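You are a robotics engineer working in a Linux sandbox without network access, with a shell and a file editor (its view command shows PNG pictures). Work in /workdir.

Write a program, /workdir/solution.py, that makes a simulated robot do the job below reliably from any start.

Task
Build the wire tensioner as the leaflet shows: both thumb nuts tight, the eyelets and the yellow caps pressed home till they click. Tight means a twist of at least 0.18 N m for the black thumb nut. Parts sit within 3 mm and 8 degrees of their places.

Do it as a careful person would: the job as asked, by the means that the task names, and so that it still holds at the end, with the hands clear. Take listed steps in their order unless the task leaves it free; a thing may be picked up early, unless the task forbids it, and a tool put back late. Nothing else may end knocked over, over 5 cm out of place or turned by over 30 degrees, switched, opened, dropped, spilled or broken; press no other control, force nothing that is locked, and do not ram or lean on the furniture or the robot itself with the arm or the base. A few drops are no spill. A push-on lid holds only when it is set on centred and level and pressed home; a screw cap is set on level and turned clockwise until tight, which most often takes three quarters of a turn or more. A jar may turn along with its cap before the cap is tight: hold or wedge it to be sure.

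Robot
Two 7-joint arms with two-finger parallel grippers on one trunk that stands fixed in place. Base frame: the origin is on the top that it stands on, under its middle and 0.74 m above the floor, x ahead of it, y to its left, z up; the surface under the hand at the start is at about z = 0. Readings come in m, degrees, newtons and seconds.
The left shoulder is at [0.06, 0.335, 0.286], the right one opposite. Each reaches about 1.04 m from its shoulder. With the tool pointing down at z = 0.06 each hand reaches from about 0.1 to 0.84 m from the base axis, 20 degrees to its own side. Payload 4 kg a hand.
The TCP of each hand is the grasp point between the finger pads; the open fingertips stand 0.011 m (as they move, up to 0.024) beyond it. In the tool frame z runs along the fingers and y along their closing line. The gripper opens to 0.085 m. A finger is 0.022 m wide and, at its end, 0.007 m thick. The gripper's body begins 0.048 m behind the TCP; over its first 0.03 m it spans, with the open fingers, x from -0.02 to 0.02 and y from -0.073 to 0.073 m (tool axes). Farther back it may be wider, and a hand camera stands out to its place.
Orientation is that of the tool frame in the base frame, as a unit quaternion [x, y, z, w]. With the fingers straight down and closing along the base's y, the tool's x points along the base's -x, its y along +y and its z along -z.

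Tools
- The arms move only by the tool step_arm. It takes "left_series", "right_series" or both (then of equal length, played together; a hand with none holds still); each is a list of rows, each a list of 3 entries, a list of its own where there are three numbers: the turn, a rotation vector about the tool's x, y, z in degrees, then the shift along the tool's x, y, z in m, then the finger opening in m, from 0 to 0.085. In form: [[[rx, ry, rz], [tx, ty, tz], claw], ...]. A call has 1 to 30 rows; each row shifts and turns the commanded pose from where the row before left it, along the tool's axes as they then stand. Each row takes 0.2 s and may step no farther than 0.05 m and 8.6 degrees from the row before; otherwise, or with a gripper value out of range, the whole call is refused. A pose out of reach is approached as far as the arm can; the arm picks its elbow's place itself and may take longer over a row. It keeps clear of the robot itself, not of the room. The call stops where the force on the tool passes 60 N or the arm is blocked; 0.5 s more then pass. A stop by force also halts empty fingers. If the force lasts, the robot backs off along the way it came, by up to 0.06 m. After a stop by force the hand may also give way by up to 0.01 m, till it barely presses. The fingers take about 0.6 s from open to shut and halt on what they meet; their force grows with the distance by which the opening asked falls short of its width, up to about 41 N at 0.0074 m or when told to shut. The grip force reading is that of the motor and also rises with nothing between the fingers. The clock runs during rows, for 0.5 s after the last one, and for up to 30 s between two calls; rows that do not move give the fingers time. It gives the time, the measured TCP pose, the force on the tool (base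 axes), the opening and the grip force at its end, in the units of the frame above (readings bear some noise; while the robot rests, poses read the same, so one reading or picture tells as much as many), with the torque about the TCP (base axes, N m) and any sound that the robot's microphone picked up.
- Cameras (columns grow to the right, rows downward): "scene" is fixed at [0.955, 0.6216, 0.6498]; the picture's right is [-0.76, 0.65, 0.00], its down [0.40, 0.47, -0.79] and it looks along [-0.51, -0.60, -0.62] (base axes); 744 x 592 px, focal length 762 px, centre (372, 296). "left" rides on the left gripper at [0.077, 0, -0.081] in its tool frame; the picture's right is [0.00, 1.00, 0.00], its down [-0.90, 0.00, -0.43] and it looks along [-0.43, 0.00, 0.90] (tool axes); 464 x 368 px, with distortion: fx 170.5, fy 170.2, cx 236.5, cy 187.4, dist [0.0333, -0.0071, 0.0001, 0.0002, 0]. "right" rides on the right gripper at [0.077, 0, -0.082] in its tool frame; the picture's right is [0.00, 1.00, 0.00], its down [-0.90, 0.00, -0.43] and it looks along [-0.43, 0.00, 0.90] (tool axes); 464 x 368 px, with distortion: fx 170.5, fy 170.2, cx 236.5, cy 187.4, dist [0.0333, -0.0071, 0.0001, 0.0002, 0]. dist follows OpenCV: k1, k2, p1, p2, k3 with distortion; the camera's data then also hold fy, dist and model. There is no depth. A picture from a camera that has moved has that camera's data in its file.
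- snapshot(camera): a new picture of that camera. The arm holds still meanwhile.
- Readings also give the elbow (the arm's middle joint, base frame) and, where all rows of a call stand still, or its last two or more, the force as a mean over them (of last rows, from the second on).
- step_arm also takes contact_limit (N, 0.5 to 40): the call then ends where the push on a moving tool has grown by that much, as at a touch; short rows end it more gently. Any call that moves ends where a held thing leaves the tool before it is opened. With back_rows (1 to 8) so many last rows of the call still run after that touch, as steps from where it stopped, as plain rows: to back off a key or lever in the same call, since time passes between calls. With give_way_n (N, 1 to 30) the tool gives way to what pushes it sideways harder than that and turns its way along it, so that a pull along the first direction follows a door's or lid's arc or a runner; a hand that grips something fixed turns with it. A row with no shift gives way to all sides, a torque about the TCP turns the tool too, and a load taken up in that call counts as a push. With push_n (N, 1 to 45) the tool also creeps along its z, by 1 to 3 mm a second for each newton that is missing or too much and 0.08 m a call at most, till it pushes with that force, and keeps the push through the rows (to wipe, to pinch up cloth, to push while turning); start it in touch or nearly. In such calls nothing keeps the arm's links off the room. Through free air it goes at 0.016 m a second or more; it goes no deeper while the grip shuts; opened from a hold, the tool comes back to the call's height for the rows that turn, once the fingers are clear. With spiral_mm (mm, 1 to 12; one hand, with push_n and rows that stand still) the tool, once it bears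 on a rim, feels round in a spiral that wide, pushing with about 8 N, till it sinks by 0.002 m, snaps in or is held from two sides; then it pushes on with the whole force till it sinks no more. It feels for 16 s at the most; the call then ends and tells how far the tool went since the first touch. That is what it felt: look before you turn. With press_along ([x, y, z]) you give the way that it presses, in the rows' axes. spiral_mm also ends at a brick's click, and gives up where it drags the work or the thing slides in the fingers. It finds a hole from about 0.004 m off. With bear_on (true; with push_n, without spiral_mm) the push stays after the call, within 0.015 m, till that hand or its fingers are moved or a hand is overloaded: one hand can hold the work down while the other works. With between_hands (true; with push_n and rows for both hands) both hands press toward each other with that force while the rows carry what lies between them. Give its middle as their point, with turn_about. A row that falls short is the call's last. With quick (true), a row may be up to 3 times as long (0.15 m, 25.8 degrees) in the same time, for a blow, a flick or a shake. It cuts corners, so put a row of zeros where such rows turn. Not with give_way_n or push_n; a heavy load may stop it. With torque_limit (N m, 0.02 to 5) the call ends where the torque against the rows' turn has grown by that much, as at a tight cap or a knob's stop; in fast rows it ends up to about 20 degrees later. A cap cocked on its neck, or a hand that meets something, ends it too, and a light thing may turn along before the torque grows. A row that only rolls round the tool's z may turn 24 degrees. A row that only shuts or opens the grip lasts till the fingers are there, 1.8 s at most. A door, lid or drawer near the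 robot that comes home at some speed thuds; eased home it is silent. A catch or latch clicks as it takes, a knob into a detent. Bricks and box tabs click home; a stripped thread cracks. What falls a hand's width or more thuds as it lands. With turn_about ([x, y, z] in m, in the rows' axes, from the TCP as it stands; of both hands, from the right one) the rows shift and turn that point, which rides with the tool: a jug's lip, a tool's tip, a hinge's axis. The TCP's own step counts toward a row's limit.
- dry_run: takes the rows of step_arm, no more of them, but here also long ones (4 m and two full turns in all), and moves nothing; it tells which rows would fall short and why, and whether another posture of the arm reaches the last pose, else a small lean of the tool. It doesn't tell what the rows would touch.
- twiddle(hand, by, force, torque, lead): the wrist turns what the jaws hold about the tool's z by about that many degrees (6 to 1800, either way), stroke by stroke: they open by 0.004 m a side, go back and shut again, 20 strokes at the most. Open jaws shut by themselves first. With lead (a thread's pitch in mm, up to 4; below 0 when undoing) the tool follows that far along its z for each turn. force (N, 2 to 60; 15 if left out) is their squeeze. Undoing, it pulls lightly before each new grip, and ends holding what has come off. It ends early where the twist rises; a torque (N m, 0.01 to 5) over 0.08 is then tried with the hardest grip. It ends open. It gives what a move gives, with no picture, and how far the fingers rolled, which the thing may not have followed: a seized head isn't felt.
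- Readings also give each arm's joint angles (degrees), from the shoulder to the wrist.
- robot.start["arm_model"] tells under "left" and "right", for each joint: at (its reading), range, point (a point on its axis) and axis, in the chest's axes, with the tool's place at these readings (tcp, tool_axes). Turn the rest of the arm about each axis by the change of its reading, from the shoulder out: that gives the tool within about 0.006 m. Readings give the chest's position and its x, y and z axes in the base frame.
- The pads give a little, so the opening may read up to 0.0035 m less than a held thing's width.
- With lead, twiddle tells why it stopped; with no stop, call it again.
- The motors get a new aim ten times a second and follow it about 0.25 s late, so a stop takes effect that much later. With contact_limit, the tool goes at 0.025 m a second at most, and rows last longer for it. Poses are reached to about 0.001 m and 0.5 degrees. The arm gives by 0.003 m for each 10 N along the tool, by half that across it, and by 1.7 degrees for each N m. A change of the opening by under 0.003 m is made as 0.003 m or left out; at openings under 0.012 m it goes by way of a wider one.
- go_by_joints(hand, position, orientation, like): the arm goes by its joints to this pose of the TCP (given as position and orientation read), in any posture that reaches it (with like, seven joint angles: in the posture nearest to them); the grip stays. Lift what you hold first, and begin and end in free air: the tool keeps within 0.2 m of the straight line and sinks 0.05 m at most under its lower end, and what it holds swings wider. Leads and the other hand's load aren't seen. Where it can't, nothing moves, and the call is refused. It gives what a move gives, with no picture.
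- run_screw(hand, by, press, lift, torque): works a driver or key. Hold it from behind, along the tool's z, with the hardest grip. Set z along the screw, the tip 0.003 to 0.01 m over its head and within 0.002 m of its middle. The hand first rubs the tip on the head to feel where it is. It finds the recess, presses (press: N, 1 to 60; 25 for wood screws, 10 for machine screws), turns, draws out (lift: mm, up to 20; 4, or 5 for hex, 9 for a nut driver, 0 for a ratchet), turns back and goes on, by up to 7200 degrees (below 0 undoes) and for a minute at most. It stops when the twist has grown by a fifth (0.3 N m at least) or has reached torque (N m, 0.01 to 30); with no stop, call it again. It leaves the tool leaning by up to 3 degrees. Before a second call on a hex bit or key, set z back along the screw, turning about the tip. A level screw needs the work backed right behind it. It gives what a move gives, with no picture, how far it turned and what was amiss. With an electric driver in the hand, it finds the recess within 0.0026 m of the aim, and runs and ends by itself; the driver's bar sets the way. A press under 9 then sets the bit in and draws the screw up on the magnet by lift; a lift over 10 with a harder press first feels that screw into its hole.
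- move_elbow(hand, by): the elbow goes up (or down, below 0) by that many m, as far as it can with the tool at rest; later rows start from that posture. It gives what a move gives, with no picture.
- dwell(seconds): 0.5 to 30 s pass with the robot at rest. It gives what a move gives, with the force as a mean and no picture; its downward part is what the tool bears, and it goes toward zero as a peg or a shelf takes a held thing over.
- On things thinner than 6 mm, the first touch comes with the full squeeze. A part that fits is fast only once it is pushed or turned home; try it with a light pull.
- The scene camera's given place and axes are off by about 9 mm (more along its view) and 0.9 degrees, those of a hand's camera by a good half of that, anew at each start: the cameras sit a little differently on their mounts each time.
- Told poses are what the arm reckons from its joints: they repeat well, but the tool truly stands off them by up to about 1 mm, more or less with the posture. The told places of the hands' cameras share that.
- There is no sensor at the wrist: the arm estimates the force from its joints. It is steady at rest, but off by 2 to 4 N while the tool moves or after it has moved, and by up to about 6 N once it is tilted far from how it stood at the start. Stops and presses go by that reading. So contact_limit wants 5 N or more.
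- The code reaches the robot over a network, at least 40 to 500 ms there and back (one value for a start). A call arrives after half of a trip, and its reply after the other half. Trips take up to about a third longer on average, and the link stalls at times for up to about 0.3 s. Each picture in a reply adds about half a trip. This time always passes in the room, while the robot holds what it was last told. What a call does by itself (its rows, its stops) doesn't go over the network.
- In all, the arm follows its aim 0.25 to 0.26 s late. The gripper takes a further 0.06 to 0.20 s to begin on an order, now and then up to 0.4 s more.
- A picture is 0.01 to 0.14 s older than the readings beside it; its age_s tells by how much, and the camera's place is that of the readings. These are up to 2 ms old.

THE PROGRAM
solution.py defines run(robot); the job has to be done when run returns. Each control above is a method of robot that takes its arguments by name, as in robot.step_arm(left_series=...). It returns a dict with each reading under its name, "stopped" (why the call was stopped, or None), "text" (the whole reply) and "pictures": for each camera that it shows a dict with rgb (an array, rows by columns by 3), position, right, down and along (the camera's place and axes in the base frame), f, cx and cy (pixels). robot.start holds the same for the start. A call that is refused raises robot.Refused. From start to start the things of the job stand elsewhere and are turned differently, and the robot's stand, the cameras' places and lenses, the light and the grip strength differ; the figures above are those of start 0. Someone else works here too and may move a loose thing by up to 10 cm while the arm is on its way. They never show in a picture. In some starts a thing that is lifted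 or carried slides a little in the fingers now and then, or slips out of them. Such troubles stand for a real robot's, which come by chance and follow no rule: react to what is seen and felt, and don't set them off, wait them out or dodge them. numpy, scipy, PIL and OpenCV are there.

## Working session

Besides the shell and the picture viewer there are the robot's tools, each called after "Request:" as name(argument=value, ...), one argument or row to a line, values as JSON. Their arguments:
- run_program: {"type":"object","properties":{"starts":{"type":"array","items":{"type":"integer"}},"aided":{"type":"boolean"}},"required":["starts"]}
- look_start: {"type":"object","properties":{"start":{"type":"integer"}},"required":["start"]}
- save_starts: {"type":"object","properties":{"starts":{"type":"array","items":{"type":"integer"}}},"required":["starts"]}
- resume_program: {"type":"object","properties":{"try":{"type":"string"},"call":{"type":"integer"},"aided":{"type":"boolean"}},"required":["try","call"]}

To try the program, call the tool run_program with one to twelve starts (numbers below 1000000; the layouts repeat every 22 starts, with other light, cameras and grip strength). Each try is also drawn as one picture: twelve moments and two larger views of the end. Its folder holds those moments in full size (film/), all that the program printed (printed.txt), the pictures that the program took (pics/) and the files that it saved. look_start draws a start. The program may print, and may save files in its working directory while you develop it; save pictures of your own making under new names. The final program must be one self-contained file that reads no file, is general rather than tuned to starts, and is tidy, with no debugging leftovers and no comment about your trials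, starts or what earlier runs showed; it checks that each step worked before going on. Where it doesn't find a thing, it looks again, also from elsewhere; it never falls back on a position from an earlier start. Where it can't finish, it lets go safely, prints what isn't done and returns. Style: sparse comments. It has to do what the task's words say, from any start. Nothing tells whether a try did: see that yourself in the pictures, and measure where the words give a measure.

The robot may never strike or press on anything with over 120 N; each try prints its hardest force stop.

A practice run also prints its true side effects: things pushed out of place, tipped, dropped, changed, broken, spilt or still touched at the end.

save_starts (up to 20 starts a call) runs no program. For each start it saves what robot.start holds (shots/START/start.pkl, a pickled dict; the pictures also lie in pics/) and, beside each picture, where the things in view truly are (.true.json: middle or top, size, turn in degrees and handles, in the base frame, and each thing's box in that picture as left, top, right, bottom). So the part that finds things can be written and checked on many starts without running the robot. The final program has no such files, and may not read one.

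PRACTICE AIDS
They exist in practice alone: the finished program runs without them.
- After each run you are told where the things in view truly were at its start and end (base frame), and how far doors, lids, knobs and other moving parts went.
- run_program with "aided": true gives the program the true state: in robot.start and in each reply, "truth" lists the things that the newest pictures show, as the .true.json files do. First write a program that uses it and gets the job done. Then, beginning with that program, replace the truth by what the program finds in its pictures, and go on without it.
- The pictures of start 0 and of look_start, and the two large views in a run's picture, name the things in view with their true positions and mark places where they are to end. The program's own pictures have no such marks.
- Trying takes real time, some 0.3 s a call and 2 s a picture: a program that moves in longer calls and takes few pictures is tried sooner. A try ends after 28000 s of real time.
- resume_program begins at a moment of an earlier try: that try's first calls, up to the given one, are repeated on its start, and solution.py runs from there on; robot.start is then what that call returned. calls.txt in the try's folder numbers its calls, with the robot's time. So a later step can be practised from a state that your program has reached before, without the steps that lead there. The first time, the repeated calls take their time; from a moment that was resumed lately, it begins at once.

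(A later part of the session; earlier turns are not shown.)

View /workdir/runs/045_start196/film.png

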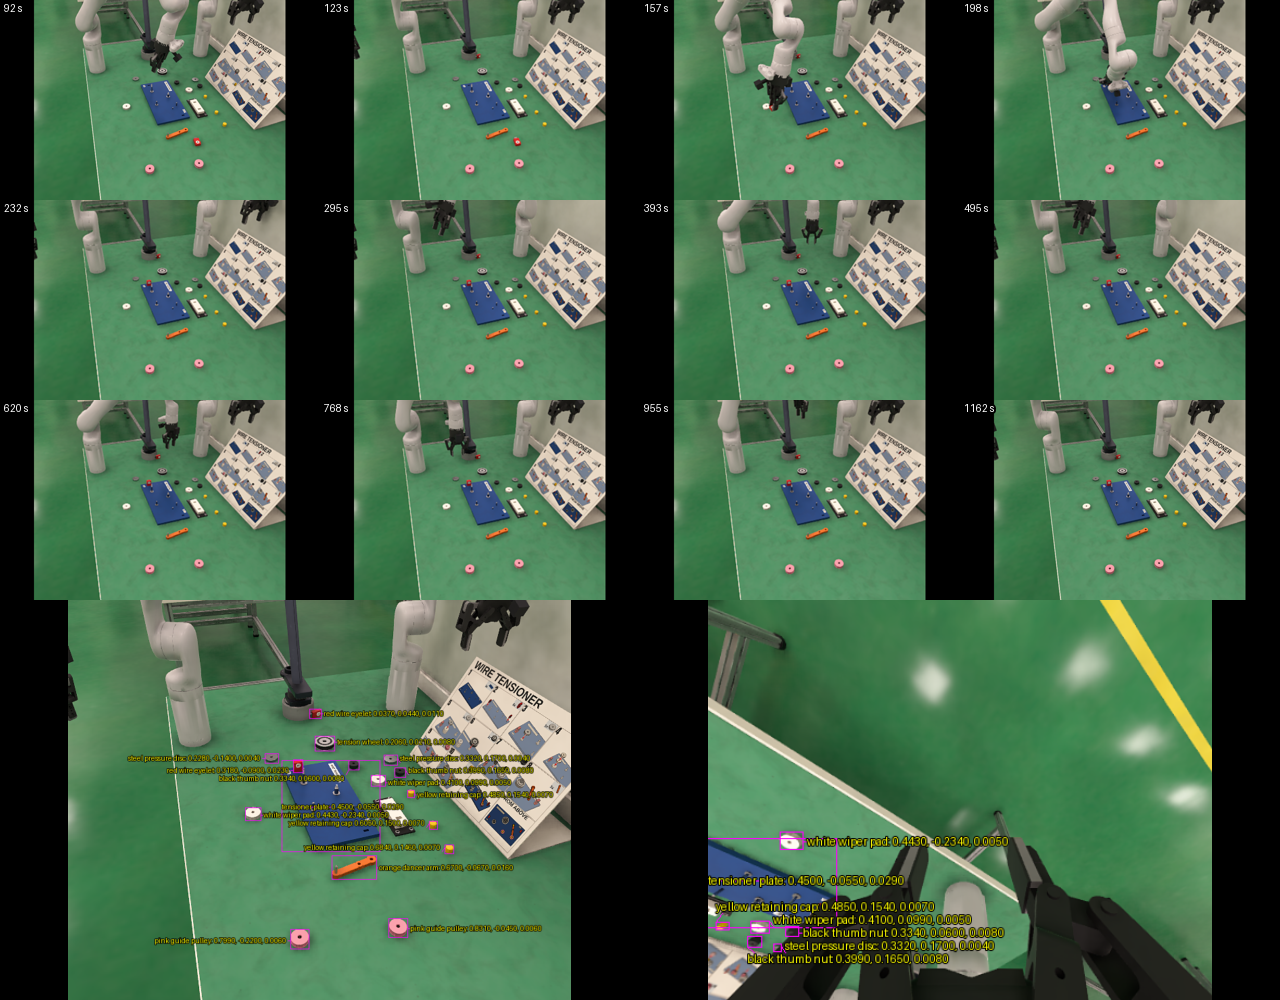

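```bash
cd /workdir; grep -n "BEARINGS" runs/045_start196/log.txt; cat src/e_job.py
```

```text
36:[66 358s] BEARINGS (529.3,247.4,0.0 y92.7) pulley 830,-45; cap 682,145; cap 604,149; pulley 800,-221; lever 670,-68; cap 486,153; nut 400,164; pad 410,99; disc 332,168; nut 336,60; pad 445,-235; wheel 207,21; disc 227,-141; eyelet 30,58; plain 545,79; yellow 21,-590; yellow 120,-589; yellow 449,-646; yellow 748,-646

# ---------------------------------------------------------------- getting about

NO_HAND = np.empty((0, 4))


def approach(poses, step=None):
    """Where the hand starts straight down and where it works; on the table, first where it stops to look."""
    if step:
        return np.stack([raised(poses, max(step.entry + 10 * MM, 25 * MM)), poses])
    near = poses @ frame(25 * MM * poses[..., 2, 0], 0, 25 * MM * poses[..., 2, 2])
    return np.stack([raised(poses @ frame(z=-40 * MM), 40 * MM), near, poses])


class Pilot:
    """Moves one arm at a time clear of everything known, the other one parked."""

    def __init__(self, robot, bench):
        self.bench = bench
        self.arms = [Arm(robot, side) for side in ('left', 'right')]
        self.shunned = []
        self.choose_parking()

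    def other(self, arm):
        return self.arms[arm is self.arms[0]]

    def is_parked(self, arm):
        return arm.is_at(arm.parking)

    def around(self, arm, radii, swings, heights, tilts=(0,)):
        """Tool poses round the arm's shoulder, the camera outward; swings count toward the arm's own side."""
        radius, swing, z, tilt = grid(radii, swings, heights, tilts)
        x, y, _ = arm.chain.shoulder
        swing = swing * np.sign(y)
        angle = np.radians(swing)
        return tool_frame(x + radius * np.cos(angle), y + radius * np.sin(angle), z, swing, tilt)

    def choose_parking(self):
        for arm in self.arms:
            poses = self.around(arm, [.33], [50, 35, 20, 10, 0, -10], [.25, .33, .41])
            centres, radii = arm.chain.spheres(arm.chain.posture(poses), hand_spheres(.085))
            room = (distance_to(self.bench.fixtures(), centres) - radii).min(1)
            liking = poses[:, 1, 3] * np.sign(arm.chain.shoulder[1]) - .3 * poses[:, 2, 3] + 50 * np.minimum(room, .02)
            arm.parking = poses[np.argmax(liking - self.wariness(arm, poses[None]))]

    def wariness(self, arm, stages):
        """Grows with each mishap that the arm has had near a column of poses."""
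        return sum(3 * ((gap(pose, stages) < .03) & (abs(stages - pose).max((2, 3)) < .3)).any(0)
                   for side, pose in self.shunned if side == arm.side)

    def room(self, arm, postures, hand, others, without=None):
        """Each posture's distance from the nearest obstacle, and from the table."""
        centres, radii = arm.chain.spheres(postures, hand)
        solids = self.bench.solids(without) + self.other(arm).chain.solids(others)
        if without:
            solids.append(without.solid)
        return (distance_to(solids, centres) - radii).min(1), (centres[..., 2] - radii).min(1)

    def effort(self, arm, stages, opening, target=None):
        """How awkward it is to go through each column of poses; infinite where it can't be done."""
        other = self.other(arm)
        postures = arm.chain.posture(stages.reshape(-1, 4, 4)).reshape(len(stages), -1, 7)
        effort = np.max([arm.chain.strain(q) for q in postures], axis=0)
        able = np.isfinite(effort)
        if able.any():
            parked = other.chain.posture(other.parking[None])[0]
            rooms = self.room(arm, postures[:, able].reshape(-1, 7), hand_spheres(opening), parked, target)
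            room, height = np.reshape(rooms, (2, len(stages), -1))
            tight = (1 - np.minimum(room / (15 * MM), 1)).sum(0)
            effort[able] += np.where(np.minimum(room, height).min(0) > 0, .7 * tight, np.inf)
        return effort + self.wariness(arm, stages)

    def grip_efforts(self, arm, poses, choices, step=None, target=None):
        """The effort of each grip (rows) on a part at each pose (columns)."""
        efforts = np.empty((len(choices), len(poses)))
        for opening in {grip.opening for grip in choices}:
            alike = [i for i, grip in enumerate(choices) if grip.opening == opening]
            tools = np.concatenate([poses @ choices[i].pose for i in alike])
            efforts[alike] = self.effort(arm, approach(tools, step), opening, target).reshape(len(alike), -1)
        return efforts

    def look_down(self, arm, pose):
        """Goes above the pose, turned as little as lets the camera see the plate steeply."""
        heading, tilt, rise = grid(yaw_of(pose) + np.arange(-180, 180, 30), [-30, -15, 0, 15, 30, 40], [.055, .11])
        poses = tool_frame(*pose[:2, 3], pose[2, 3] + rise, heading, tilt)
        dislike = norm(turn(pose, poses), axis=1) / 20 + 20 * rise + np.maximum(-tilt, 0) / 2
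        self.travel(arm, poses[np.argmin(self.effort(arm, poses[None], arm.opening) + dislike)])

    def clearance(self, arm, sweeps):
        """The least room along each run of postures."""
        room = np.min(self.room(arm, sweeps.reshape(-1, 7), arm.hand(), self.other(arm).joints), axis=0)
        return room.reshape(sweeps.shape[:-1]).min(-1)

    def detours(self, arm, start, end, need):
        """Grows a tree of clear steps from either end; gives the ways on which the two meet."""
        def nearest(postures, branches):
            tips = np.array([branch[-1] for branch in branches])
            index = norm(postures[:, None] - tips, axis=2).argmin(1)
            clear = self.clearance(arm, np.linspace(postures, tips[index], 16, axis=1)) > need
            return [branches[i] + [posture] for i, posture in zip(index[clear], postures[clear])], np.flatnonzero(clear)

        chain, random = arm.chain, np.random.default_rng(len(self.shunned))
        open_air = chain.posture(self.around(arm, [.32, .45], np.arange(-75, 46, 15), [.2, .34]))
        lowest = chain.forward(np.array([start, end]))[0][:, 2, 3].min()
        trees = [[start]], [[end]]
        for growing, other in [trees, trees[::-1]] * 10:
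            open_air[:, 6] = random.uniform(*sorted([start[6], end[6]]), len(open_air))
            nearby = [growing[i][-1] for i in random.integers(len(growing), size=70)]
            aims = np.vstack([open_air[::2], nearby + random.normal(0, (.07, .1, 0, .14, .1, .14, .2), (70, 7))])
            aims = aims[np.isfinite(chain.strain(aims)) & (chain.forward(aims)[0][:, 2, 3] > lowest)]
            grown = nearest(aims, growing)[0]
            if grown:
                growing += grown
                joined = nearest(np.array([way[-1] for way in grown]), other)
                ways = [grown[i] + rest[-2::-1] for rest, i in zip(*joined)]
                for way in sorted(ways, key=lambda way: norm(np.diff(way, axis=0), axis=1).sum())[:6]:
                    yield way if growing is trees[0] else way[::-1]

    def clear_route(self, arm, goal, onward):
        """Tries ways through the joints' space: straight, over the top, then round about."""
        chain, others, refusals = arm.chain, self.other(arm).joints, 0
        start, end = chain.settle(arm.joints[None], arm.pose)[0], chain.posture(goal[None])[0]
        if not np.isfinite([start, end]).all():
            return None
        need = min(self.clearance(arm, start[None]), np.clip(self.clearance(arm, end[None]), 0, 15 * MM)) - 3 * MM
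        plain = [[start, end]] + [[start, chain.settle(start[None], raised(arm.pose, height), 8)[0],
                                   chain.posture(raised(goal, height)[None])[0], end] for height in (.05, .12, .2)]
        for route in concatenated(plain, self.detours(arm, start, end, need)):
            poses = arm.path(route) if np.isfinite(route).all() else None
            trail = chain.follow(arm.joints, poses + onward) if poses else None
            if trail is None or onward and self.room(arm, trail[len(poses):], NO_HAND, others)[0].min() < -10 * MM:
                continue
            trail = np.vstack([arm.joints, trail[:len(poses)]])
            sweep = np.linspace(trail[:-1], trail[1:], 5).reshape(-1, 7)
            if self.clearance(arm, sweep) > min(need, max(need - 5 * MM, 0)):
                if arm.allows(poses + onward):
                    return arm.paced(poses, trail)
                refusals += 1
                if refusals == 4:
                    break
        return None

    def travel(self, arm, goal, then=None):
        """Takes the hand through free air to the goal, such that it can `then` go straight on."""
        if not self.is_parked(self.other(arm)):
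            self.park(self.other(arm))
        self.fly(arm, goal, [] if then is None else line(goal, then))

    def swing_over(self, arm, goal):
        posture = arm.chain.posture(aloft(goal)[None])[0]
        sweep = np.linspace(arm.chain.settle(arm.joints[None], aloft(arm.pose), 8)[0], posture, 60)
        if np.isfinite(sweep).all() and self.clearance(arm, sweep) > 10 * MM:
            arm.swing(posture)

    def retrace(self, arm):
        """Backs out of a dead end, the way that the hand came."""
        if arm.flights:
            way = arm.flights.pop()[::-1]
            poses = line(arm.aim, way[0]) + way
            trail = arm.chain.follow(arm.joints, poses)
            if trail is not None and self.clearance(arm, trail) > min(self.clearance(arm, trail[:1]), 0) - 3 * MM:
                arm.play(poses)

    def fly(self, arm, goal, onward):
        try:
            poses = self.clear_route(arm, goal, onward)
            for remedy in (arm.lift_elbow, lambda: self.swing_over(arm, goal), arm.unwind, lambda: self.retrace(arm)):
                if poses is None:
                    remedy()
                    poses = self.clear_route(arm, goal, onward)
            if poses is None:
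                raise Retry(f'no clear way for the {arm.side} arm')
            way = [arm.aim] + poses
            arm.play(poses)
            arm.aim = arm.pose
            if arm.stopped or gap(arm.pose, goal) > .02:
                raise Retry(f'the {arm.side} arm was held up: {arm.stopped}')
            arm.flights = [] if goal is arm.parking else arm.flights + [way]
            if not arm.is_at(goal):
                arm.move(goal)
            arm.lift_elbow()
        except Retry:
            self.shunned.append((arm.side, goal))
            raise

    def park(self, arm):
        self.rise(arm)
        try:
            self.fly(arm, arm.parking, [])
        except Retry:
            self.choose_parking()
            raise

    def rise(self, arm):
        """Straight up, till the hand is above everything on the table; backward where the robot's body bars that."""
        hand = arm.hand()
        short = .07 - (carry(arm.pose, hand[:, :3])[:, 2] - hand[:, 3]).min()
        try:
            if short > 5 * MM:
                arm.move(raised(arm.pose, short))
        except Retry:
            if arm.stopped or arm.has_lost_load():
                raise
            arm.move(arm.pose @ frame(z=-50 * MM))


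# ---------------------------------------------------------------- the job

# At first these parts only settle a little into their place: by at least this much more than beside it.
SHALLOW = {'pad': .7 * MM, 'nut': 1.3 * MM, 'eyelet': MM}


@dataclass
class Pick:
    arm: Arm
    thing: Thing
    grip: Grip
    turn: np.ndarray
    direct: bool
    effort: float

    @property
    def pose(self):
        return self.thing.pose @ self.turn @ self.grip.pose


class Builder:
    def __init__(self, robot):
        self.robot, self.bench = robot, Bench()
        self.pilot = Pilot(robot, self.bench)
        self.arms = self.pilot.arms
        self.plate_moved = False
        self.lost_at = self.searched = None
        self.balks = 0
        self.shown, self.clicked = [], []
        self.tries, self.slides, self.turned = Counter(), Counter(), Counter()

    # ---- looking

    def look(self, arm):
        view = arm.view()
        self.plate_moved |= self.bench.plate is not None and plate_has_left(view, self.bench.plate)
        self.shown = self.bench.note(view, arm.held_in(view))
        return view

    def scene(self):
        return View(self.robot.snapshot(camera='scene')['pictures']['scene'])

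    def survey(self, found, focus, spread=.45):
        """Looks from place after place, each showing the most of what is unseen near the focus."""
        bench, views, options = self.bench, [], []
        for arm in self.arms:
            poses = self.pilot.around(arm, [.3, .42, .54, .66], np.arange(-100, 61, 20), [.16, .26], [-15, 0, 25])
            for pose in poses[self.pilot.effort(arm, poses[None], .085) < 2.5]:
                eye = pose @ arm.camera
                pixels = arm.first_view.project(bench.cells, eye)
                near = norm(bench.cells - eye[:3, 3], axis=1) < min(.5, 1.7 * eye[2, 3])
                options.append((arm, pose, near & arm.first_view.shows(pixels, 15) & (pixels[:, 1] < 210)))
        away = np.where(distance_to(bench.fixtures(), bench.cells) > 0, norm(bench.cells - focus, axis=1), np.inf)
        for k in range(16):
            if found(views) or not options:
                break
            likely = np.exp(-(away / min(spread + .04 * k, .45)) ** 2)
            gains = [(bench.unseen * likely)[cells].sum() / (1 + gap(arm.pose, pose) + self.pilot.is_parked(arm))
                     for arm, pose, cells in options]
            arm, pose, _ = options.pop(int(np.argmax(gains)))
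            with suppress(Retry):
                self.pilot.travel(arm, pose)
                views.append(self.look(arm))
        return views

    def views_of_plate(self, arm, place):
        """Pictures from all round the wrist's range."""
        heading, tilt, away = grid(np.arange(0, 360, 15), [0, 20], [.25, .32])
        poses = tool_frame(*place[:3, 3], heading, tilt) @ frame(.18 * away - .077, 0, .081 - away)
        effort = self.pilot.effort(arm, poses[None], .085) + 5 * away
        rolls = np.degrees(arm.chain.posture(poses)[:, 6])
        views = []
        for i, roll in enumerate(np.array([115, 40, -40, -115]) * (1 if arm.joints[6] > 0 else -1)):
            choice = effort + abs(rolls - roll) / 15 + abs(tilt - 20 * (i % 2)) / 20
            choice[~np.isfinite(effort)] = np.inf
            if np.isfinite(choice.min()):
                effort[choice.argmin()] = np.inf
                with suppress(Retry):
                    self.pilot.travel(arm, poses[choice.argmin()])
                    views.append(arm.view())
        return views

    def views_round(self, thing, size):
        """Close, slanting pictures of a thing from three sides."""
        middle, options, views = thing.middle, [], []
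        circle = np.arange(0, 360, 30)
        bearing, heading, tilt, away = grid(circle, circle, [0, 20], np.add([.16, .21], .6 * size))
        sides = frame(yaw=bearing, pitch=38)[:, :3, 2]
        rays = middle + sides * np.linspace(.03, .15, 13)[:, None, None]
        hidden = distance_to(self.bench.solids(thing), rays).min(0) < 12 * MM
< truncated lines 298-490 >
...(*way), on_top

    def drag(self, thing):
        """Slides a part that is hemmed in toward the open with the shut fingertips, each time by another stroke."""
        self.bench.things.remove(thing)
        self.miss(thing.pose)
        options = list(islice(self.drags(thing), 1 + (self.balks - 1) // 3 % 3))
        if not options:
            raise Retry(f'the {thing.kind} is out of reach')
        arm, touch, shift, on_top = options[-1]
        arm.claw = 0
        self.pilot.travel(arm, approach(touch)[0])
        self.pilot.travel(arm, raised(touch, 25 * MM), touch)
        for _ in range(2):
            arm.feel(raised(touch, -8 * MM * on_top))
        if on_top:
            pressing = raised(arm.aim, -2 * MM)
            arm.play([pressing] + line(pressing, shift @ pressing, 4 * MM))
        else:
            arm.feel(shift @ arm.aim)
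        self.bench.things.append(replace(thing, pose=shift @ thing.pose, checked=False, askew=False, doubt=0))
        arm.aim = arm.pose
        arm.move(approach(arm.pose)[0])

    def balk(self, arm, pose, reason):
        self.pilot.shunned.append((arm.side, pose))
        self.balks += 1
        raise Retry(reason)

    def aim_at(self, pick):
        """Goes near the part and sees exactly where it is; returns the stops on the way down to it."""
        arm, thing, bench = pick.arm, pick.thing, self.bench
        name, kind, planned = thing.kind, KINDS[thing.kind], pick.pose
        arm.claw = pick.grip.opening
        self.pilot.travel(arm, approach(planned)[0])
        view = self.look(arm)
        if thing not in bench.things or thing.kind != name:
            self.miss(thing.pose)
            raise Retry(f'the {name} is not where it was')
        if not thing.askew:
            pose, support = fit([view], kind.outline, thing.pose, (1.5, 1.5) if thing in self.shown else (6, 3, 1.5),
                                (0, 1) if kind.is_round else (0, 1, 5))
            if thing not in self.shown and support < .55:
                thing.distrust()
                raise Retry(f'the {name} does not look as it should')
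            thing.pose = pose
        stops = approach(pick.pose)
        if (norm(turn(planned, pick.pose)) > 15 or pick.direct and not bench.lies_free(thing)
                or np.isinf(self.pilot.effort(arm, stops[:, None], pick.grip.opening, thing)[0])):
            self.balk(arm, planned, f'the {name} needs another grip')
        return stops

    def take(self, pick):
        arm, thing, grip, bench = pick.arm, pick.thing, pick.grip, self.bench
        name, kind, stops = thing.kind, KINDS[thing.kind], self.aim_at(pick)
        self.pilot.travel(arm, *stops[1:])
        for _ in range(2):
            if not arm.is_at(stops[2]):
                arm.feel(stops[2])
        if not arm.is_at(stops[2]):
            thing.checked = not thing.askew
            self.balk(arm, stops[2], f'something is in the way of the fingers at the {name}')
        arm.set_claw(0)
        soft = name in LOOKALIKE and grip.width / 3 < arm.opening < grip.width - 3.5 * MM
        if not (soft or -3.5 * MM < arm.opening - grip.width < 2 * MM):
            thing.distrust()
            arm.set_claw(grip.opening)
            self.balk(arm, stops[2], f'the fingers missed the {name}')
        if name in LOOKALIKE and grip.width > 2 * kind.height:
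            thing.kind, thing.felt = 'pad' if soft else 'disc', True
        if thing.kind != name:
            arm.set_claw(grip.opening)
            bench.sort_lookalikes()
            raise Retry(f'that is a {thing.kind}')
        in_hand = inv(grip.pose)
        in_hand[[0, 2], 3] = (inv(arm.pose) @ thing.pose @ pick.turn)[[0, 2], 3]
        bench.things.remove(thing)
        arm.load = Load(name, grip, in_hand, arm.opening, sure=not thing.askew or (thing.pose @ pick.turn)[2, 2] > .95)
        if pick.direct:
            arm.load.pixels = arm.view().margin(kind, arm.pose @ in_hand)
        self.pilot.rise(arm)
        bench.slack = self.balks = 0

    def set_aside(self, arm, step):
        """Puts the held part on a free place from which it is easy to fit."""
        bench, pilot, load, kind = self.bench, self.pilot, arm.load, KINDS[arm.load.kind]
        onward = {hand: self.seat_efforts(hand, step, kind.fitting).min(1) for hand in self.arms}
        spots = bench.free_spots((kind.length / 2 + 25) * MM)
        reach = np.array([norm(spots - hand.chain.shoulder * (1, 1, 0), axis=1) for hand in self.arms])
        spots = spots[np.argsort((abs(reach - .5) ** 2).sum(0) * 10 + .3 * norm(spots - arm.pose[:3, 3], axis=1))]
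        best_effort, best = np.inf, None
        for i, spot in enumerate(spots[::len(spots) // 40 + 1]):
            poses = frame(*spot, np.arange(0, 360, 15))
            down = pilot.grip_efforts(arm, poses @ load.grip.rest, [load.grip])[0]
            again = np.min([(pilot.grip_efforts(hand, poses, kind.fitting) + onward[hand][:, None]).min(0)
                            + .4 * (hand is not arm) for hand in self.arms], axis=0)
            efforts = down + np.minimum(again.min() if kind.is_round else again, 12 + i)
            if efforts.min() < best_effort:
                best_effort, best = efforts.min(), poses[efforts.argmin()]
            if best_effort < min(effort.min() for effort in onward.values()) + 2 + .15 * i:
                break
        if best is None:
            raise Retry(f'no free place for the {load.kind}')
        stops = approach(best @ load.grip.rest @ inv(load.pose))
        pilot.travel(arm, stops[0])
        self.look(arm)
        if distance_to(bench.solids(), carry(best, kind.outline[:, :3])).min() < 10 * MM:
            self.balk(arm, stops[2], 'the free place is taken')
        pilot.travel(arm, *stops[1:])
        for _ in range(2):
            if arm.pose[2, 3] > stops[2, 2, 3] + 3 * MM:
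                arm.feel(raised(stops[2], -MM))
        arm.let_go()
        bench.things.append(Thing(load.kind, kind.colour, best, kind.prisms, .3, 1., 1., felt=True, checked=load.sure))
        arm.move(stops[1])
        pilot.travel(arm, stops[0])
        self.look(arm)

    # ---- fitting

    def thread_on(self, arm, step, seated):
        """Lowers the held part onto its post or into its slot, dabbing round for the hole where it stands on top."""
        entry, rest = raised(seated, step.entry), raised(seated, step.rest)
        arm.move(raised(entry, 4 * MM), within=.4 * MM)
        if step.kind in SHALLOW:
            beside = arm.dab(entry @ frame(y=5 * MM))
            return arm.search(raised(entry, -beside), SHALLOW[step.kind], 30)
        for _ in range(6):
            arm.feel(raised(arm.aim, rest[2, 3] - arm.aim[2, 3] - 2 * MM))
            if arm.pose[2, 3] - rest[2, 3] < min(5 * MM, (step.entry - step.rest) / 2):
                return True
            level = raised(arm.aim, arm.pose[2, 3] - arm.aim[2, 3])
            if not arm.search(level, 1.3 * MM, 30 if level[2, 3] > entry[2, 3] - 4 * MM else 8):
                break
        return False

    def insert(self, arm, step):
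        """Sets the held part in its place, and presses it home if it is one that clicks."""
        bench, kind = self.bench, KINDS[step.kind]
        for bench.slack in SLACKS:
            efforts = self.seat_efforts(arm, step, [arm.load.grip])[0]
            if np.isfinite(efforts.min()):
                break
        else:
            raise Retry('the seat is out of reach with this grip')
        hold = kind.turns[efforts.argmin()] @ inv(arm.load.pose)
        self.pilot.look_down(arm, approach(bench.seat(step) @ hold, step)[0])
        uncovered = self.follow_plate(arm).ground & arm.load.pixels
        if uncovered.sum() > 25 and self.slides[step] < 3:
            self.slides[step] += 1
            raise Retry(f'the {step.kind} has slid in the fingers')
        above, seated = approach(bench.seat(step) @ hold, step)
        self.pilot.travel(arm, above, seated)
        arm.clicked = False
        is_on = self.thread_on(arm, step, seated)
        if is_on and step.kind in CLICKING:
            arm.press(26, seated[2, 3] - 2 * MM)
            is_on = arm.clicked or arm.pose[2, 3] - seated[2, 3] < step.rest + 1.5 * MM
        if not is_on:
            raise Retry(f'the {step.name} does not go on')
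        arm.let_go()
        bench.fitted.append(step)
        arm.move(above)
        self.clicked += [step] * arm.clicked

    def write_off(self, step):
        self.bench.fitted.remove(step)
        self.miss(self.bench.seat(step))
        raise Retry(f'the {step.name} has not stayed on')

    def shows_on_seat(self, step, view):
        seat = self.bench.seat(step)
        pose, support = fit([view], KINDS[step.kind].outline, seat, (2, 1.5), (2,), any_tone=True)
        return support > .4 and gap(pose, seat) < 4 * MM

    def confirm(self, step):
        """Looks whether the part sits on its seat, in doubt also from elsewhere."""
        seat = self.bench.seat(step)
        arm = min(self.arms, key=lambda arm: gap(arm.pose, seat))
        self.pilot.look_down(arm, tool_frame(*raised(seat, max(step.entry, .015) + .034)[:3, 3], yaw_of(arm.pose), 0))
        if not (self.shows_on_seat(step, self.follow_plate(arm))
                or any(self.shows_on_seat(step, view) for view in self.views_of_plate(arm, seat))):
            self.write_off(step)

    def go_over(self, step, choices, whole_turn=False):
        """Brings an empty hand over a fitted part; returns it and its pose for work there."""
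        upright = frame(yaw=np.arange(0, 360, 15))
        if step.kind == 'eyelet':
            upright = frame(pitch=-90) @ frame(6.5 * MM) @ upright
        options = []
        for arm, grip in product(self.arms, choices):
            efforts = self.pilot.grip_efforts(arm, self.bench.seat(step) @ upright, [grip], step)[0]
            efforts += grip.penalty + .4 * self.pilot.is_parked(arm) + 4 * whole_turn * np.isinf(efforts).mean()
            options.append((efforts.min(), arm, upright[efforts.argmin()] @ grip.pose))
        effort, arm, hold = min(options, key=lambda option: option[0])
        if np.isinf(effort):
            raise Retry(f'the {step.name} is out of reach')
        arm.claw = choices[0].opening
        self.pilot.look_down(arm, approach(self.bench.seat(step) @ hold, step)[0])
        self.follow_plate(arm)
        above, seated = approach(self.bench.seat(step) @ hold, step)
        self.pilot.travel(arm, above, seated)
        return arm, seated

    def tighten(self, step):
        grip = KINDS['nut'].fitting[0]
        arm, seated = self.go_over(step, [grip], whole_turn=True)

        def level_with_nut():
            left_to_go = np.clip(step.rest - self.turned[step] / 360 * THREAD_PITCH * MM, 0, step.rest)
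            arm.move(frame(*(raised(seated, left_to_go + MM) - arm.pose)[:3, 3]) @ arm.pose)

        def twiddle(by, **options):
            level_with_nut()
            reply = arm.call('twiddle', hand=arm.side, by=by, lead=np.sign(by) * THREAD_PITCH, **options)
            self.turned[step] += reply['fingers rolled']
            return 'torque' in (arm.stopped or '')

        level_with_nut()
        arm.set_claw(0)
        width = arm.opening
        arm.set_claw(grip.opening)
        if abs(width - grip.width) > 4 * MM:
            self.turned[step] = 0
            self.write_off(step)
        tight = 0
        for call in range(8):
            tight = tight + 1 if twiddle(90 if tight else 800, torque=.3) else 0
            if tight == 2:
                break
            if tight and self.turned[step] < 360 and call < 2:
                # It binds at the top of the thread: back off and start anew.
                twiddle(-180)
                tight = 0
        arm.set_claw(grip.opening)
        arm.move(raised(arm.pose, .07))
        if tight < 2:
            raise Retry(f'the {step.name} is not tight')

    def push_home(self, step):
        """Presses a part that has not clicked with the shut fingertips."""
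        top = 20 if step.kind == 'eyelet' else 14
        arm, seated = self.go_over(step, pushes(top))
        arm.set_claw(0)
        arm.clicked = False
        arm.feel(raised(seated, -MM))
        arm.press(52, seated[2, 3] - 5 * MM)
        depth = seated[2, 3] - arm.pose[2, 3]
        arm.move(raised(arm.pose, .06))
        if arm.clicked:
            self.clicked.append(step)
        elif depth > 3.5 * MM:
            self.write_off(step)

    def tidy_hands(self, step):
        """After a mishap: up, and rid of whatever is held."""
        for arm in self.arms:
            if arm.has_lost_load():
                if norm((arm.pose @ arm.load.pose - self.bench.seat(step))[:2, 3]) < 5 * MM:
                    self.bench.fitted.append(step)
                self.miss(arm.pose)
                arm.let_go()
            self.pilot.rise(arm)
            if self.plate_moved and not self.pilot.is_parked(arm):
                self.find_plate_again(arm)
            if arm.load:
                arm.load.sure = False
                self.set_aside(arm, step)

    def put_on(self, step):
        for _ in range(5):
            pick = self.choose_pick(step)
            self.take(pick)
            if pick.direct:
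                self.tries[pick.arm, step] += 1
                return self.insert(pick.arm, step)
            self.set_aside(pick.arm, step)
        raise Retry(f'found no grip with which to fit the {step.name}')

    def attempt(self, step):
        self.bench.slack = 0.
        self.tidy_hands(step)
        if step not in self.bench.fitted:
            self.put_on(step)
        if step.kind == 'nut':
            self.tighten(step)
        elif step.kind in CLICKING:
            for _ in range(3):
                if step not in self.clicked:
                    self.push_home(step)
        else:
            self.confirm(step)

    def finish(self):
        for arm in self.arms:
            if arm.load:
                with suppress(Retry):
                    self.tidy_hands(STEPS[len(self.bench.fitted)])
            if arm.load:
                with suppress(Retry):
                    arm.feel(raised(arm.pose, -arm.pose[2, 3]))
                arm.let_go()
        for arm in self.arms:
            with suppress(Retry):
                if not self.pilot.is_parked(arm):
                    self.pilot.park(arm)


def persist(action, tries):
    for _ in range(tries):
        try:
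            action()
            return True
        except (Retry, ValueError, cv2.error) as trouble:
            print(trouble)
    return False


def run(robot):
    builder = Builder(robot)
    left = list(STEPS)
    if persist(builder.get_bearings, 3):
        while left and persist(lambda: builder.attempt(left[0]), 24):
            left.pop(0)
    builder.finish()
    left = [step for step in STEPS if step in left or step.kind in CLICKING and step not in builder.clicked]
    print('not done: ' + ', '.join(step.name for step in left) if left else 'the tensioner is built')
```

```bash
cd /workdir; cat src/d_bench.py; cat t_hem2.py; cat hard.txt
```

```text
# ---------------------------------------------------------------- what is known of the table

ARM_BASES = np.array([(.06, .335), (.06, -.335)])
ROBOT = [(frame(), [cylinder(0, 0, 50, 0, 110), block(-22, 0, 176, 60, 82, 108)], 6 * MM),
         (frame(-.015, 0, .1, pitch=-15.7), [cylinder(0, 0, 26, 0, 650)], 15 * MM),
         (frame(), [cylinder(*base / MM, 47, 0, 300) for base in ARM_BASES], 12 * MM)]
BEHIND = [(frame(), [block(-660, 0, 1000, 3000, -100, 120)], 0)]
SLACKS = (0., 2 * MM, 4 * MM, 6 * MM)


class Bench:
    def __init__(self):
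        self.plate = self.leaflet = self.sought = None
        self.lever = LEVER_SEAT
        self.things, self.fitted = [], []
        self.slack = 0.
        x, y = grid(np.arange(-.2, 1.08, .025), np.arange(-.7, .71, .025))
        self.cells = np.c_[x, y, 0 * x]
        self.unseen = np.ones(len(x))
        self.bare = np.zeros(len(x), bool)
        self.footholds = list(ARM_BASES)

    def seat(self, step):
        base = self.plate @ self.lever if step.on_lever else self.plate
        return base @ (self.lever if step.kind == 'lever' else step.seat)

    def fixtures(self, slack=0.):
        """The robot's own body, the room behind it, the leaflet and the wall at its back."""
        robot = [(pose, prisms, max(margin - slack, 6 * MM)) for pose, prisms, margin in ROBOT] + BEHIND
        if self.leaflet is None:
            return robot
        face = self.leaflet @ frame(pitch=-LEAFLET_SLOPE)
        wall = frame(yaw=90 * round(yaw_of(self.leaflet) / 90))
        back = wall[:2, 0]
        wall = wall @ frame(max(self.leaflet[:2, 3] @ back + LEAFLET_DEPTH * MM, (ARM_BASES @ back).max() + .11))
        return robot + [
            (face, [block(LEAFLET_FACE / 2, 0, LEAFLET_FACE, LEAFLET_WIDTH, -5, 0)], 12 * MM - slack),
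            (self.leaflet, [block(LEAFLET_DEPTH / 2, 0, LEAFLET_DEPTH, LEAFLET_WIDTH, 0, 4)], 8 * MM - slack),
            (wall, [block(1000, 0, 2000, 6000, -100, 3000)], 10 * MM)]

    def solids(self, without=None):
        """Everything to keep clear of; `slack` comes off the margins where a part is hemmed in."""
        solids = [(thing.pose, thing.prisms, MM + .008 * thing.seen_from - self.slack * (1 if thing.kind else 2))
                  for thing in self.things if thing is not without]
        if self.plate is not None:
            solids += [(self.plate, PLATE, .5 * MM)] + self.built()
        return solids + self.fixtures(self.slack)

    def built(self):
        return [(self.seat(step), KINDS[step.kind].prisms, 0) for step in self.fitted]

    def above_ground(self, points):
        return np.minimum(points[..., 2], distance_to([(self.plate, [block(0, 0, 300, 150, -50, 12)], 0)], points))

    def ground_at(self, point):
        on_plate = self.plate is not None and distance_to([(self.plate, PLATE[:1], 0)], point * (1, 1, 0)) < 3 * MM
        return PLATE_TOP if on_plate else 0.

    def is_loose(self, thing, view, held):
        """Whether a sighting is neither of the plate's own, nor of the robot's, nor of a held or fitted part."""
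        expected = (self.sought and thing.colour == KINDS[self.sought].colour
                    or thing.kind and any(old.kind and old.covers(thing) for old in self.things))
        fixtures = self.fixtures(SLACKS[-1] if expected else 0.)
        if distance_to(fixtures, thing.pose[:3, 3]) < 0 or thing.is_raised and not expected:
            return False
        ray = np.linspace(raised(thing.pose, thing.prisms[0][6] / 2)[:3, 3], view.eye, 120)
        parts = ([(KINDS[name], pose, .2 * KINDS[name].length * MM) for name, pose in held]
                 + [(KINDS[step.kind], self.seat(step), 0) for step in self.fitted])
        alike = [(pose, kind.prisms, margin) for kind, pose, margin in parts
                 if kind.colour == thing.colour or not thing.kind]
        return distance_to(alike, ray).min() > (6 if thing.is_raised else 2) * MM

    def sightings(self, view, held):
        """The loose things in a picture; a part that has gone missing is also sought where it touches others."""
        known = [thing for thing in self.things if thing.askew or self.sought and thing.kind and thing.checked]
        cut = [thing.solid for thing in known]
        if self.sought:
            cut += [(self.plate, PLATE[1:] + LABELS, 0)] + self.built() + ROBOT
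        things = sight(view, self.ground_at, cut)
        if self.sought:
            touching = [new for new in seek(view, self.sought, self.ground_at)
                        if not any(thing.kind and thing.covers(new) for thing in things + known)]
            things = sight(view, self.ground_at, cut + [thing.solid for thing in touching]) + touching
        parts = [thing for thing in things if thing.kind]
        things = [thing for thing in things if thing.kind or not any(part.covers(thing) for part in parts)]
        return [thing for thing in things if self.is_loose(thing, view, held)]

    def note(self, view, held):
        """Brings the list of things up to date; returns those that the picture shows."""
        shown = []
        for new in self.sightings(view, held):
            same = [old for old in self.things if old not in shown and old.covers(new)]
            if same:
                new = min(same, key=lambda old: gap(old.pose, new.pose)).merge(new)
            else:
                self.things.append(new)
            shown.append(new)

        def bare(points, size):
            values, seen = view.read(shrunk(view.ground, size), points)
            seen &= norm(points - view.eye, axis=-1) < min(.55, 1.9 * view.eye[2])
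            return values & seen, seen

        def is_stale(old):
            return (bare(old.middle[None], 7)[0][0]
                    or not old.askew and any(new.kind and new.seen_from < .3 and old.covers(new) for new in shown))

        empty, seen = bare(self.cells, 11)
        self.unseen *= np.where(empty, 0, np.where(seen, .6, 1))
        self.bare |= empty
        self.things = [thing for thing in self.things if thing in shown or not is_stale(thing)]
        self.sort_lookalikes()
        return shown

    def wanted(self, kind):
        return sum(step.kind == kind and step not in self.fitted for step in STEPS)

    def of_kind(self, kind):
        return [thing for thing in self.things if thing.kind == kind]

    def sort_lookalikes(self):
        """Steel looks darker than a pad from some side or other; the grip tells for sure."""
        unsure = sorted((thing for thing in self.things if thing.kind in LOOKALIKE and not thing.felt),
                        key=lambda thing: thing.whiteness)
        discs = self.wanted('disc') - sum(thing.felt for thing in self.of_kind('disc'))
        pads = self.wanted('pad') - sum(thing.felt for thing in self.of_kind('pad'))
        for i, thing in enumerate(unsure):
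            whole = len(unsure) >= discs + pads or min(discs, pads) <= 0
            thing.kind = 'disc' if (i < discs if whole else thing.whiteness < .9) else 'pad'
            thing.prisms = KINDS[thing.kind].prisms

    def lies_free(self, thing):
        feet = carry(thing.pose, KINDS[thing.kind].outline[:, :3] * (1, 1, 0))
        apart = thing.felt or distance_to(self.solids(thing)[:-len(self.fixtures())], feet).min() > 0
        return apart and thing.support > .55 and not thing.askew

    def strokes(self, thing):
        """Ways to slide a part toward the open, on its top and then from behind: the places where the fingertips
        may begin, the likeliest first, and how they go from there."""
        body = carry(thing.pose, corners(KINDS[thing.kind].body))
        top, foot = (np.r_[thing.middle[:2], z] for z in (body[:, 2].max(), self.ground_at(thing.middle) + 3 * MM))
        ways = frame(yaw=np.arange(0, 360, 15))[:, :3, 0]
        room = distance_to(self.solids(), top - (0, 0, 3 * MM) + np.linspace(0, 40 * MM, 5)[:, None, None] * ways)
        gains = room.mean(0) - room[0]
        best = ways[gains.argmax()]
        yield True, top + np.outer([0, 2.5 * MM, 5 * MM], best), 25 * MM * best
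        for i in np.argsort(-gains)[:(gains > 0).sum()]:
            behind = foot + (((body - foot) @ ways[i]).min() - 14 * MM) * ways[i]
            yield False, behind + np.outer([0, 4, -4, 8, -8], np.cross(ways[i], (0, 0, MM))), 50 * MM * ways[i]

    def free_spots(self, radius):
        """Places seen bare, with that much room, between things that are known to stand on the table."""
        cells = self.cells[self.bare]
        cells = cells[Delaunay(self.footholds).find_simplex(cells[:, :2]) >= 0]
        room = distance_to(self.solids(), cells + (0, 0, 5 * MM))
        return cells[room > min(radius, room.max() - 10 * MM)]

from t_hem import *
for l in open(sys.argv[1]).read().split('\n')[:-1][int(sys.argv[2])::2]:
    n,seed=map(int,l.split()); FS.setdefault(n,None); FS[n]=FS[n] or fake.Fake(n); t=time.time()
    print(*case(n,seed,.2),round(time.time()-t),flush=True)
0 15
0 33
1 8
1 17
2 8
3 13
5 4
5 37
6 36
7 1
9 12
9 24
9 38
11 22
11 35
12 5
12 17
12 39
15 3
15 4
15 5
15 30
15 36
16 3
16 21
17 29
18 4
18 8
18 13
19 19
19 20
20 34
21 1
21 16
```

```bash
cd /workdir; sed -n 296,475p src/e_job.py
```

```text
        hidden = distance_to(self.bench.solids(thing), rays).min(0) < 12 * MM
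        eyes = frame(*(middle + away[:, None] * sides).T) @ tool_frame(0, 0, 0, heading, tilt)
        for arm in self.arms:
            poses = eyes @ frame(*-arm.camera[:3, 3])
            pixels = arm.first_view.project(middle[None], poses @ arm.camera)[:, 0]
            effort = self.pilot.effort(arm, poses[None], arm.claw) + 20 * away + 3 * hidden + self.pilot.is_parked(arm)
            effort[~arm.first_view.shows(pixels, 70) | (pixels[:, 1] > 180)] = np.inf
            options.append((np.sort(effort)[:60].clip(0, 20).sum(), arm, poses, effort))
        _, arm, poses, effort = min(options, key=lambda option: option[0])
        for _ in range(5):
            best = np.argmin(effort + norm(turn(arm.pose, poses), axis=1) / 90)
            if len(views) == 3 or np.isinf(effort[best]):
                break
            effort += 8 * np.maximum(np.cos(np.radians(bearing - bearing[best])) + .2, 0)
            with suppress(Retry):
                self.pilot.travel(arm, poses[best])
                views.append(self.look(arm))
        return views

    def locate_plate(self, arm, play):
        """Finds the plate exactly, and on it how the hand's camera sits."""
        views = self.views_of_plate(arm, self.bench.plate)
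        rough = find_plate(views) if views else None
        if rough is None:
            raise Retry('the plate is not to be seen')
        tries = [fit(views, PLATE_OUTLINE, rough @ frame(yaw=yaw), (12, 8, 5, 3, 2, 1.5, 1.5), play=play)
                 for yaw in (0, 180)]
        plate, support, mount = max(tries, key=lambda result: result[1])
        if support < .4:
            raise Retry('the plate is not to be made out')
        self.bench.plate, self.plate_moved, arm.mount = plate, False, mount
        for view in views:
            view.remount(mount)
            self.bench.note(view, arm.held_in(view))
        return views

    def follow_plate(self, arm):
        """A picture for work on the plate, which is measured anew in it."""
        view, bench = self.look(arm), self.bench
        beside_hand = shrunk(view.image.max(2) > 70, 5) | shrunk(view.ground, 3)
        outline = PLATE_OUTLINE[view.read(beside_hand, carry(bench.plate, PLATE_OUTLINE[:, :3]))[0]]
        rough = fit([view], outline, bench.plate, (12, 6, 3))[0]
        plate, support, mount = fit([view], outline, rough, (2, 1.5), play=.25)
        if self.plate_moved or support < .35:
            self.plate_moved = True
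            raise Retry('the plate is not where it was')
        bench.plate = plate
        view.remount(mount)
        if any(step.kind == 'lever' for step in bench.fitted):
            lever, support = fit([view], KINDS['lever'].outline, plate @ LEVER_SEAT, (3, 2, 1.5))
            bench.lever = inv(plate) @ lever if support > .3 else bench.lever
        return view

    def find_plate_again(self, arm):
        try:
            self.locate_plate(arm, play=.25)
        except Retry:
            rough = find_plate([self.scene()])
            self.bench.plate = self.bench.plate if rough is None else rough
            raise

    def miss(self, place):
        """Notes where a part was last, so that a fresh search begins there."""
        self.lost_at, self.searched = place, None

    def examine(self, thing, name):
        """Finds out from close by whether a thing is a part of this kind, and how it lies."""
        bench, kind = self.bench, KINDS[name]
        views = self.views_round(thing, kind.length * MM) if thing.doubt < 4 else []
        pose, support = lie_of(views, name, thing.middle, bench.above_ground) if views else (None, 0)
        thing.askew = False
        if support > (.42 if kind.colour == 'plain' else .2):
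            ground = bench.ground_at(pose[:3, 3])
            thing.askew = bool(thing.doubt or pose[2, 2] < .98 or abs(pose[2, 3] - ground) > 3.5 * MM)
            thing.pose = pose if thing.askew else frame(*pose[:2, 3], ground, 0 if kind.is_round else yaw_of(pose))
            thing.kind, thing.colour, thing.prisms = name, kind.colour, kind.prisms
            thing.seen_from, thing.support = .1, 1.
            bench.things = [other for other in bench.things if other is not thing and (
                other.checked or distance_to([thing.solid], other.middle) > 12 * MM)] + [thing]
        elif views or thing.doubt:
            thing.kind = None
        thing.checked = True

    def take_stock(self, name, enough):
        """Examines what may be parts of this kind till there are enough; returns how many there are."""
        def count():
            return sum(thing.checked for thing in self.bench.of_kind(name))

        kind, origin = KINDS[name], self.bench.plate if self.lost_at is None else self.lost_at
        for _ in range(4):
            suspects = [thing for thing in self.bench.things if not thing.checked and thing.kind in (None, name)
                        and thing.colour == kind.colour and thing.prisms[0][2:4].max() < (.7 * kind.length + 12) * MM]
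            if suspects and count() < enough:
                self.examine(min(suspects, key=lambda thing: gap(thing.pose, origin) + (not thing.kind)), name)
        return count()

    def search(self, name, known):
        bench = self.bench
        self.searched = bench.sought = name
        bench.unseen[:] = 1
        focus, spread = (bench.plate, .45) if self.lost_at is None else (self.lost_at, .1)
        self.survey(lambda _: self.take_stock(name, known + 1) > known, focus[:3, 3] * (1, 1, 0), spread)
        bench.sought = None
        bench.things = [thing for thing in bench.things if thing.kind and thing.checked or not thing.is_raised]

    def get_bearings(self):
        bench = self.bench
        views = [self.scene()] + [arm.first_view for arm in self.arms]
        bench.leaflet = find_leaflet(views)
        self.pilot.choose_parking()
        for arm in self.arms:
            arm.unwind()
            arm.lift_elbow()
        views += self.survey(lambda more: find_plate(views + more) is not None, (.4, 0, 0))
        bench.plate = find_plate(views)
        if bench.plate is None:
            raise Retry('the plate is not to be seen')
        for arm in self.arms:
            views += self.locate_plate(arm, play=1.)
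            arm.first_view.remount(arm.mount)
        leaflet = find_leaflet(views)
        bench.leaflet = bench.leaflet if leaflet is None else leaflet
        self.pilot.choose_parking()
        self.survey(lambda _: all(len(bench.of_kind(kind)) >= bench.wanted(kind) for kind in KINDS), bench.plate[:3, 3])
        bench.footholds += [thing.pose[:2, 3] for thing in bench.things if thing.kind] + [bench.plate[:2, 3]]
        for thing in bench.things:
            thing.checked = bool(thing.kind)

    # ---- taking and putting down

    def seat_efforts(self, arm, step, choices):
        seats = self.bench.seat(step) @ KINDS[step.kind].turns
        return self.pilot.grip_efforts(arm, seats, choices, step) + max(self.tries[arm, step] - 1, 0)

    def picks(self, step):
        """The easiest ways to take each part to the seat, or else to a place from which that is easy."""
        bench, kind = self.bench, KINDS[step.kind]
        onward = {arm: self.seat_efforts(arm, step, kind.fitting).min(1) + [grip.penalty for grip in kind.fitting]
                  for arm in self.arms}
        detour = 2.5 + min(efforts.min() for efforts in onward.values())
        for thing in bench.of_kind(step.kind):
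            ways = [(False, kind.moving, kind.turns)] + [(True, kind.fitting, kind.turns)] * int(bench.lies_free(thing))
            if thing.askew:
                flips = frame(z=np.array([0, kind.prisms[0][5:].sum()]), roll=[0, 180])[:1 + kind.reversible]
                ways = [(False, righting_grips(kind, thing.pose @ flip), flip[None]) for flip in flips]
            for (direct, choices, turns), arm in product(ways, self.arms):
                if not choices or not thing.checked:
                    continue
                efforts = self.pilot.grip_efforts(arm, thing.pose @ turns, choices, target=thing)
                efforts += (onward[arm] if direct else np.array([detour + grip.penalty for grip in choices]))[:, None]
                i, j = np.unravel_index(efforts.argmin(), efforts.shape)
                urgent = thing.is_raised or thing.askew
                effort = efforts[i, j] + .4 * self.pilot.is_parked(arm) + thing.doubt - 6 * urgent
                if np.isfinite(effort):
                    yield Pick(arm, thing, choices[i], turns[j], direct, effort)

    def choose_pick(self, step):
        bench = self.bench
        known = self.take_stock(step.kind, bench.wanted(step.kind))
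        if known < (1 if self.searched == step.kind else bench.wanted(step.kind)):
            self.search(step.kind, known)
        must_drag = self.balks % 3 == 2
        for bench.slack in SLACKS[:1] if must_drag else SLACKS:
            picks = list(self.picks(step))
            if picks:
                return min(picks, key=lambda pick: pick.effort)
        parts = [thing for thing in bench.of_kind(step.kind) if thing.checked]
        self.balks += 1
        if parts and must_drag:
            self.drag(parts[0])
        else:
            bench.things = [thing for thing in bench.things if thing not in parts and (
                thing.kind and bench.wanted(thing.kind)
                or parts and min(gap(thing.pose, part.pose) for part in parts) > .12)]
            self.plate_moved = True
        raise Retry(f'found no {step.kind} that can be taken and fitted')

    def drags(self, thing):
        """The easiest arm and tool pose for each stroke on a part that can be done."""
        bench, hands = self.bench, fingertips()
```

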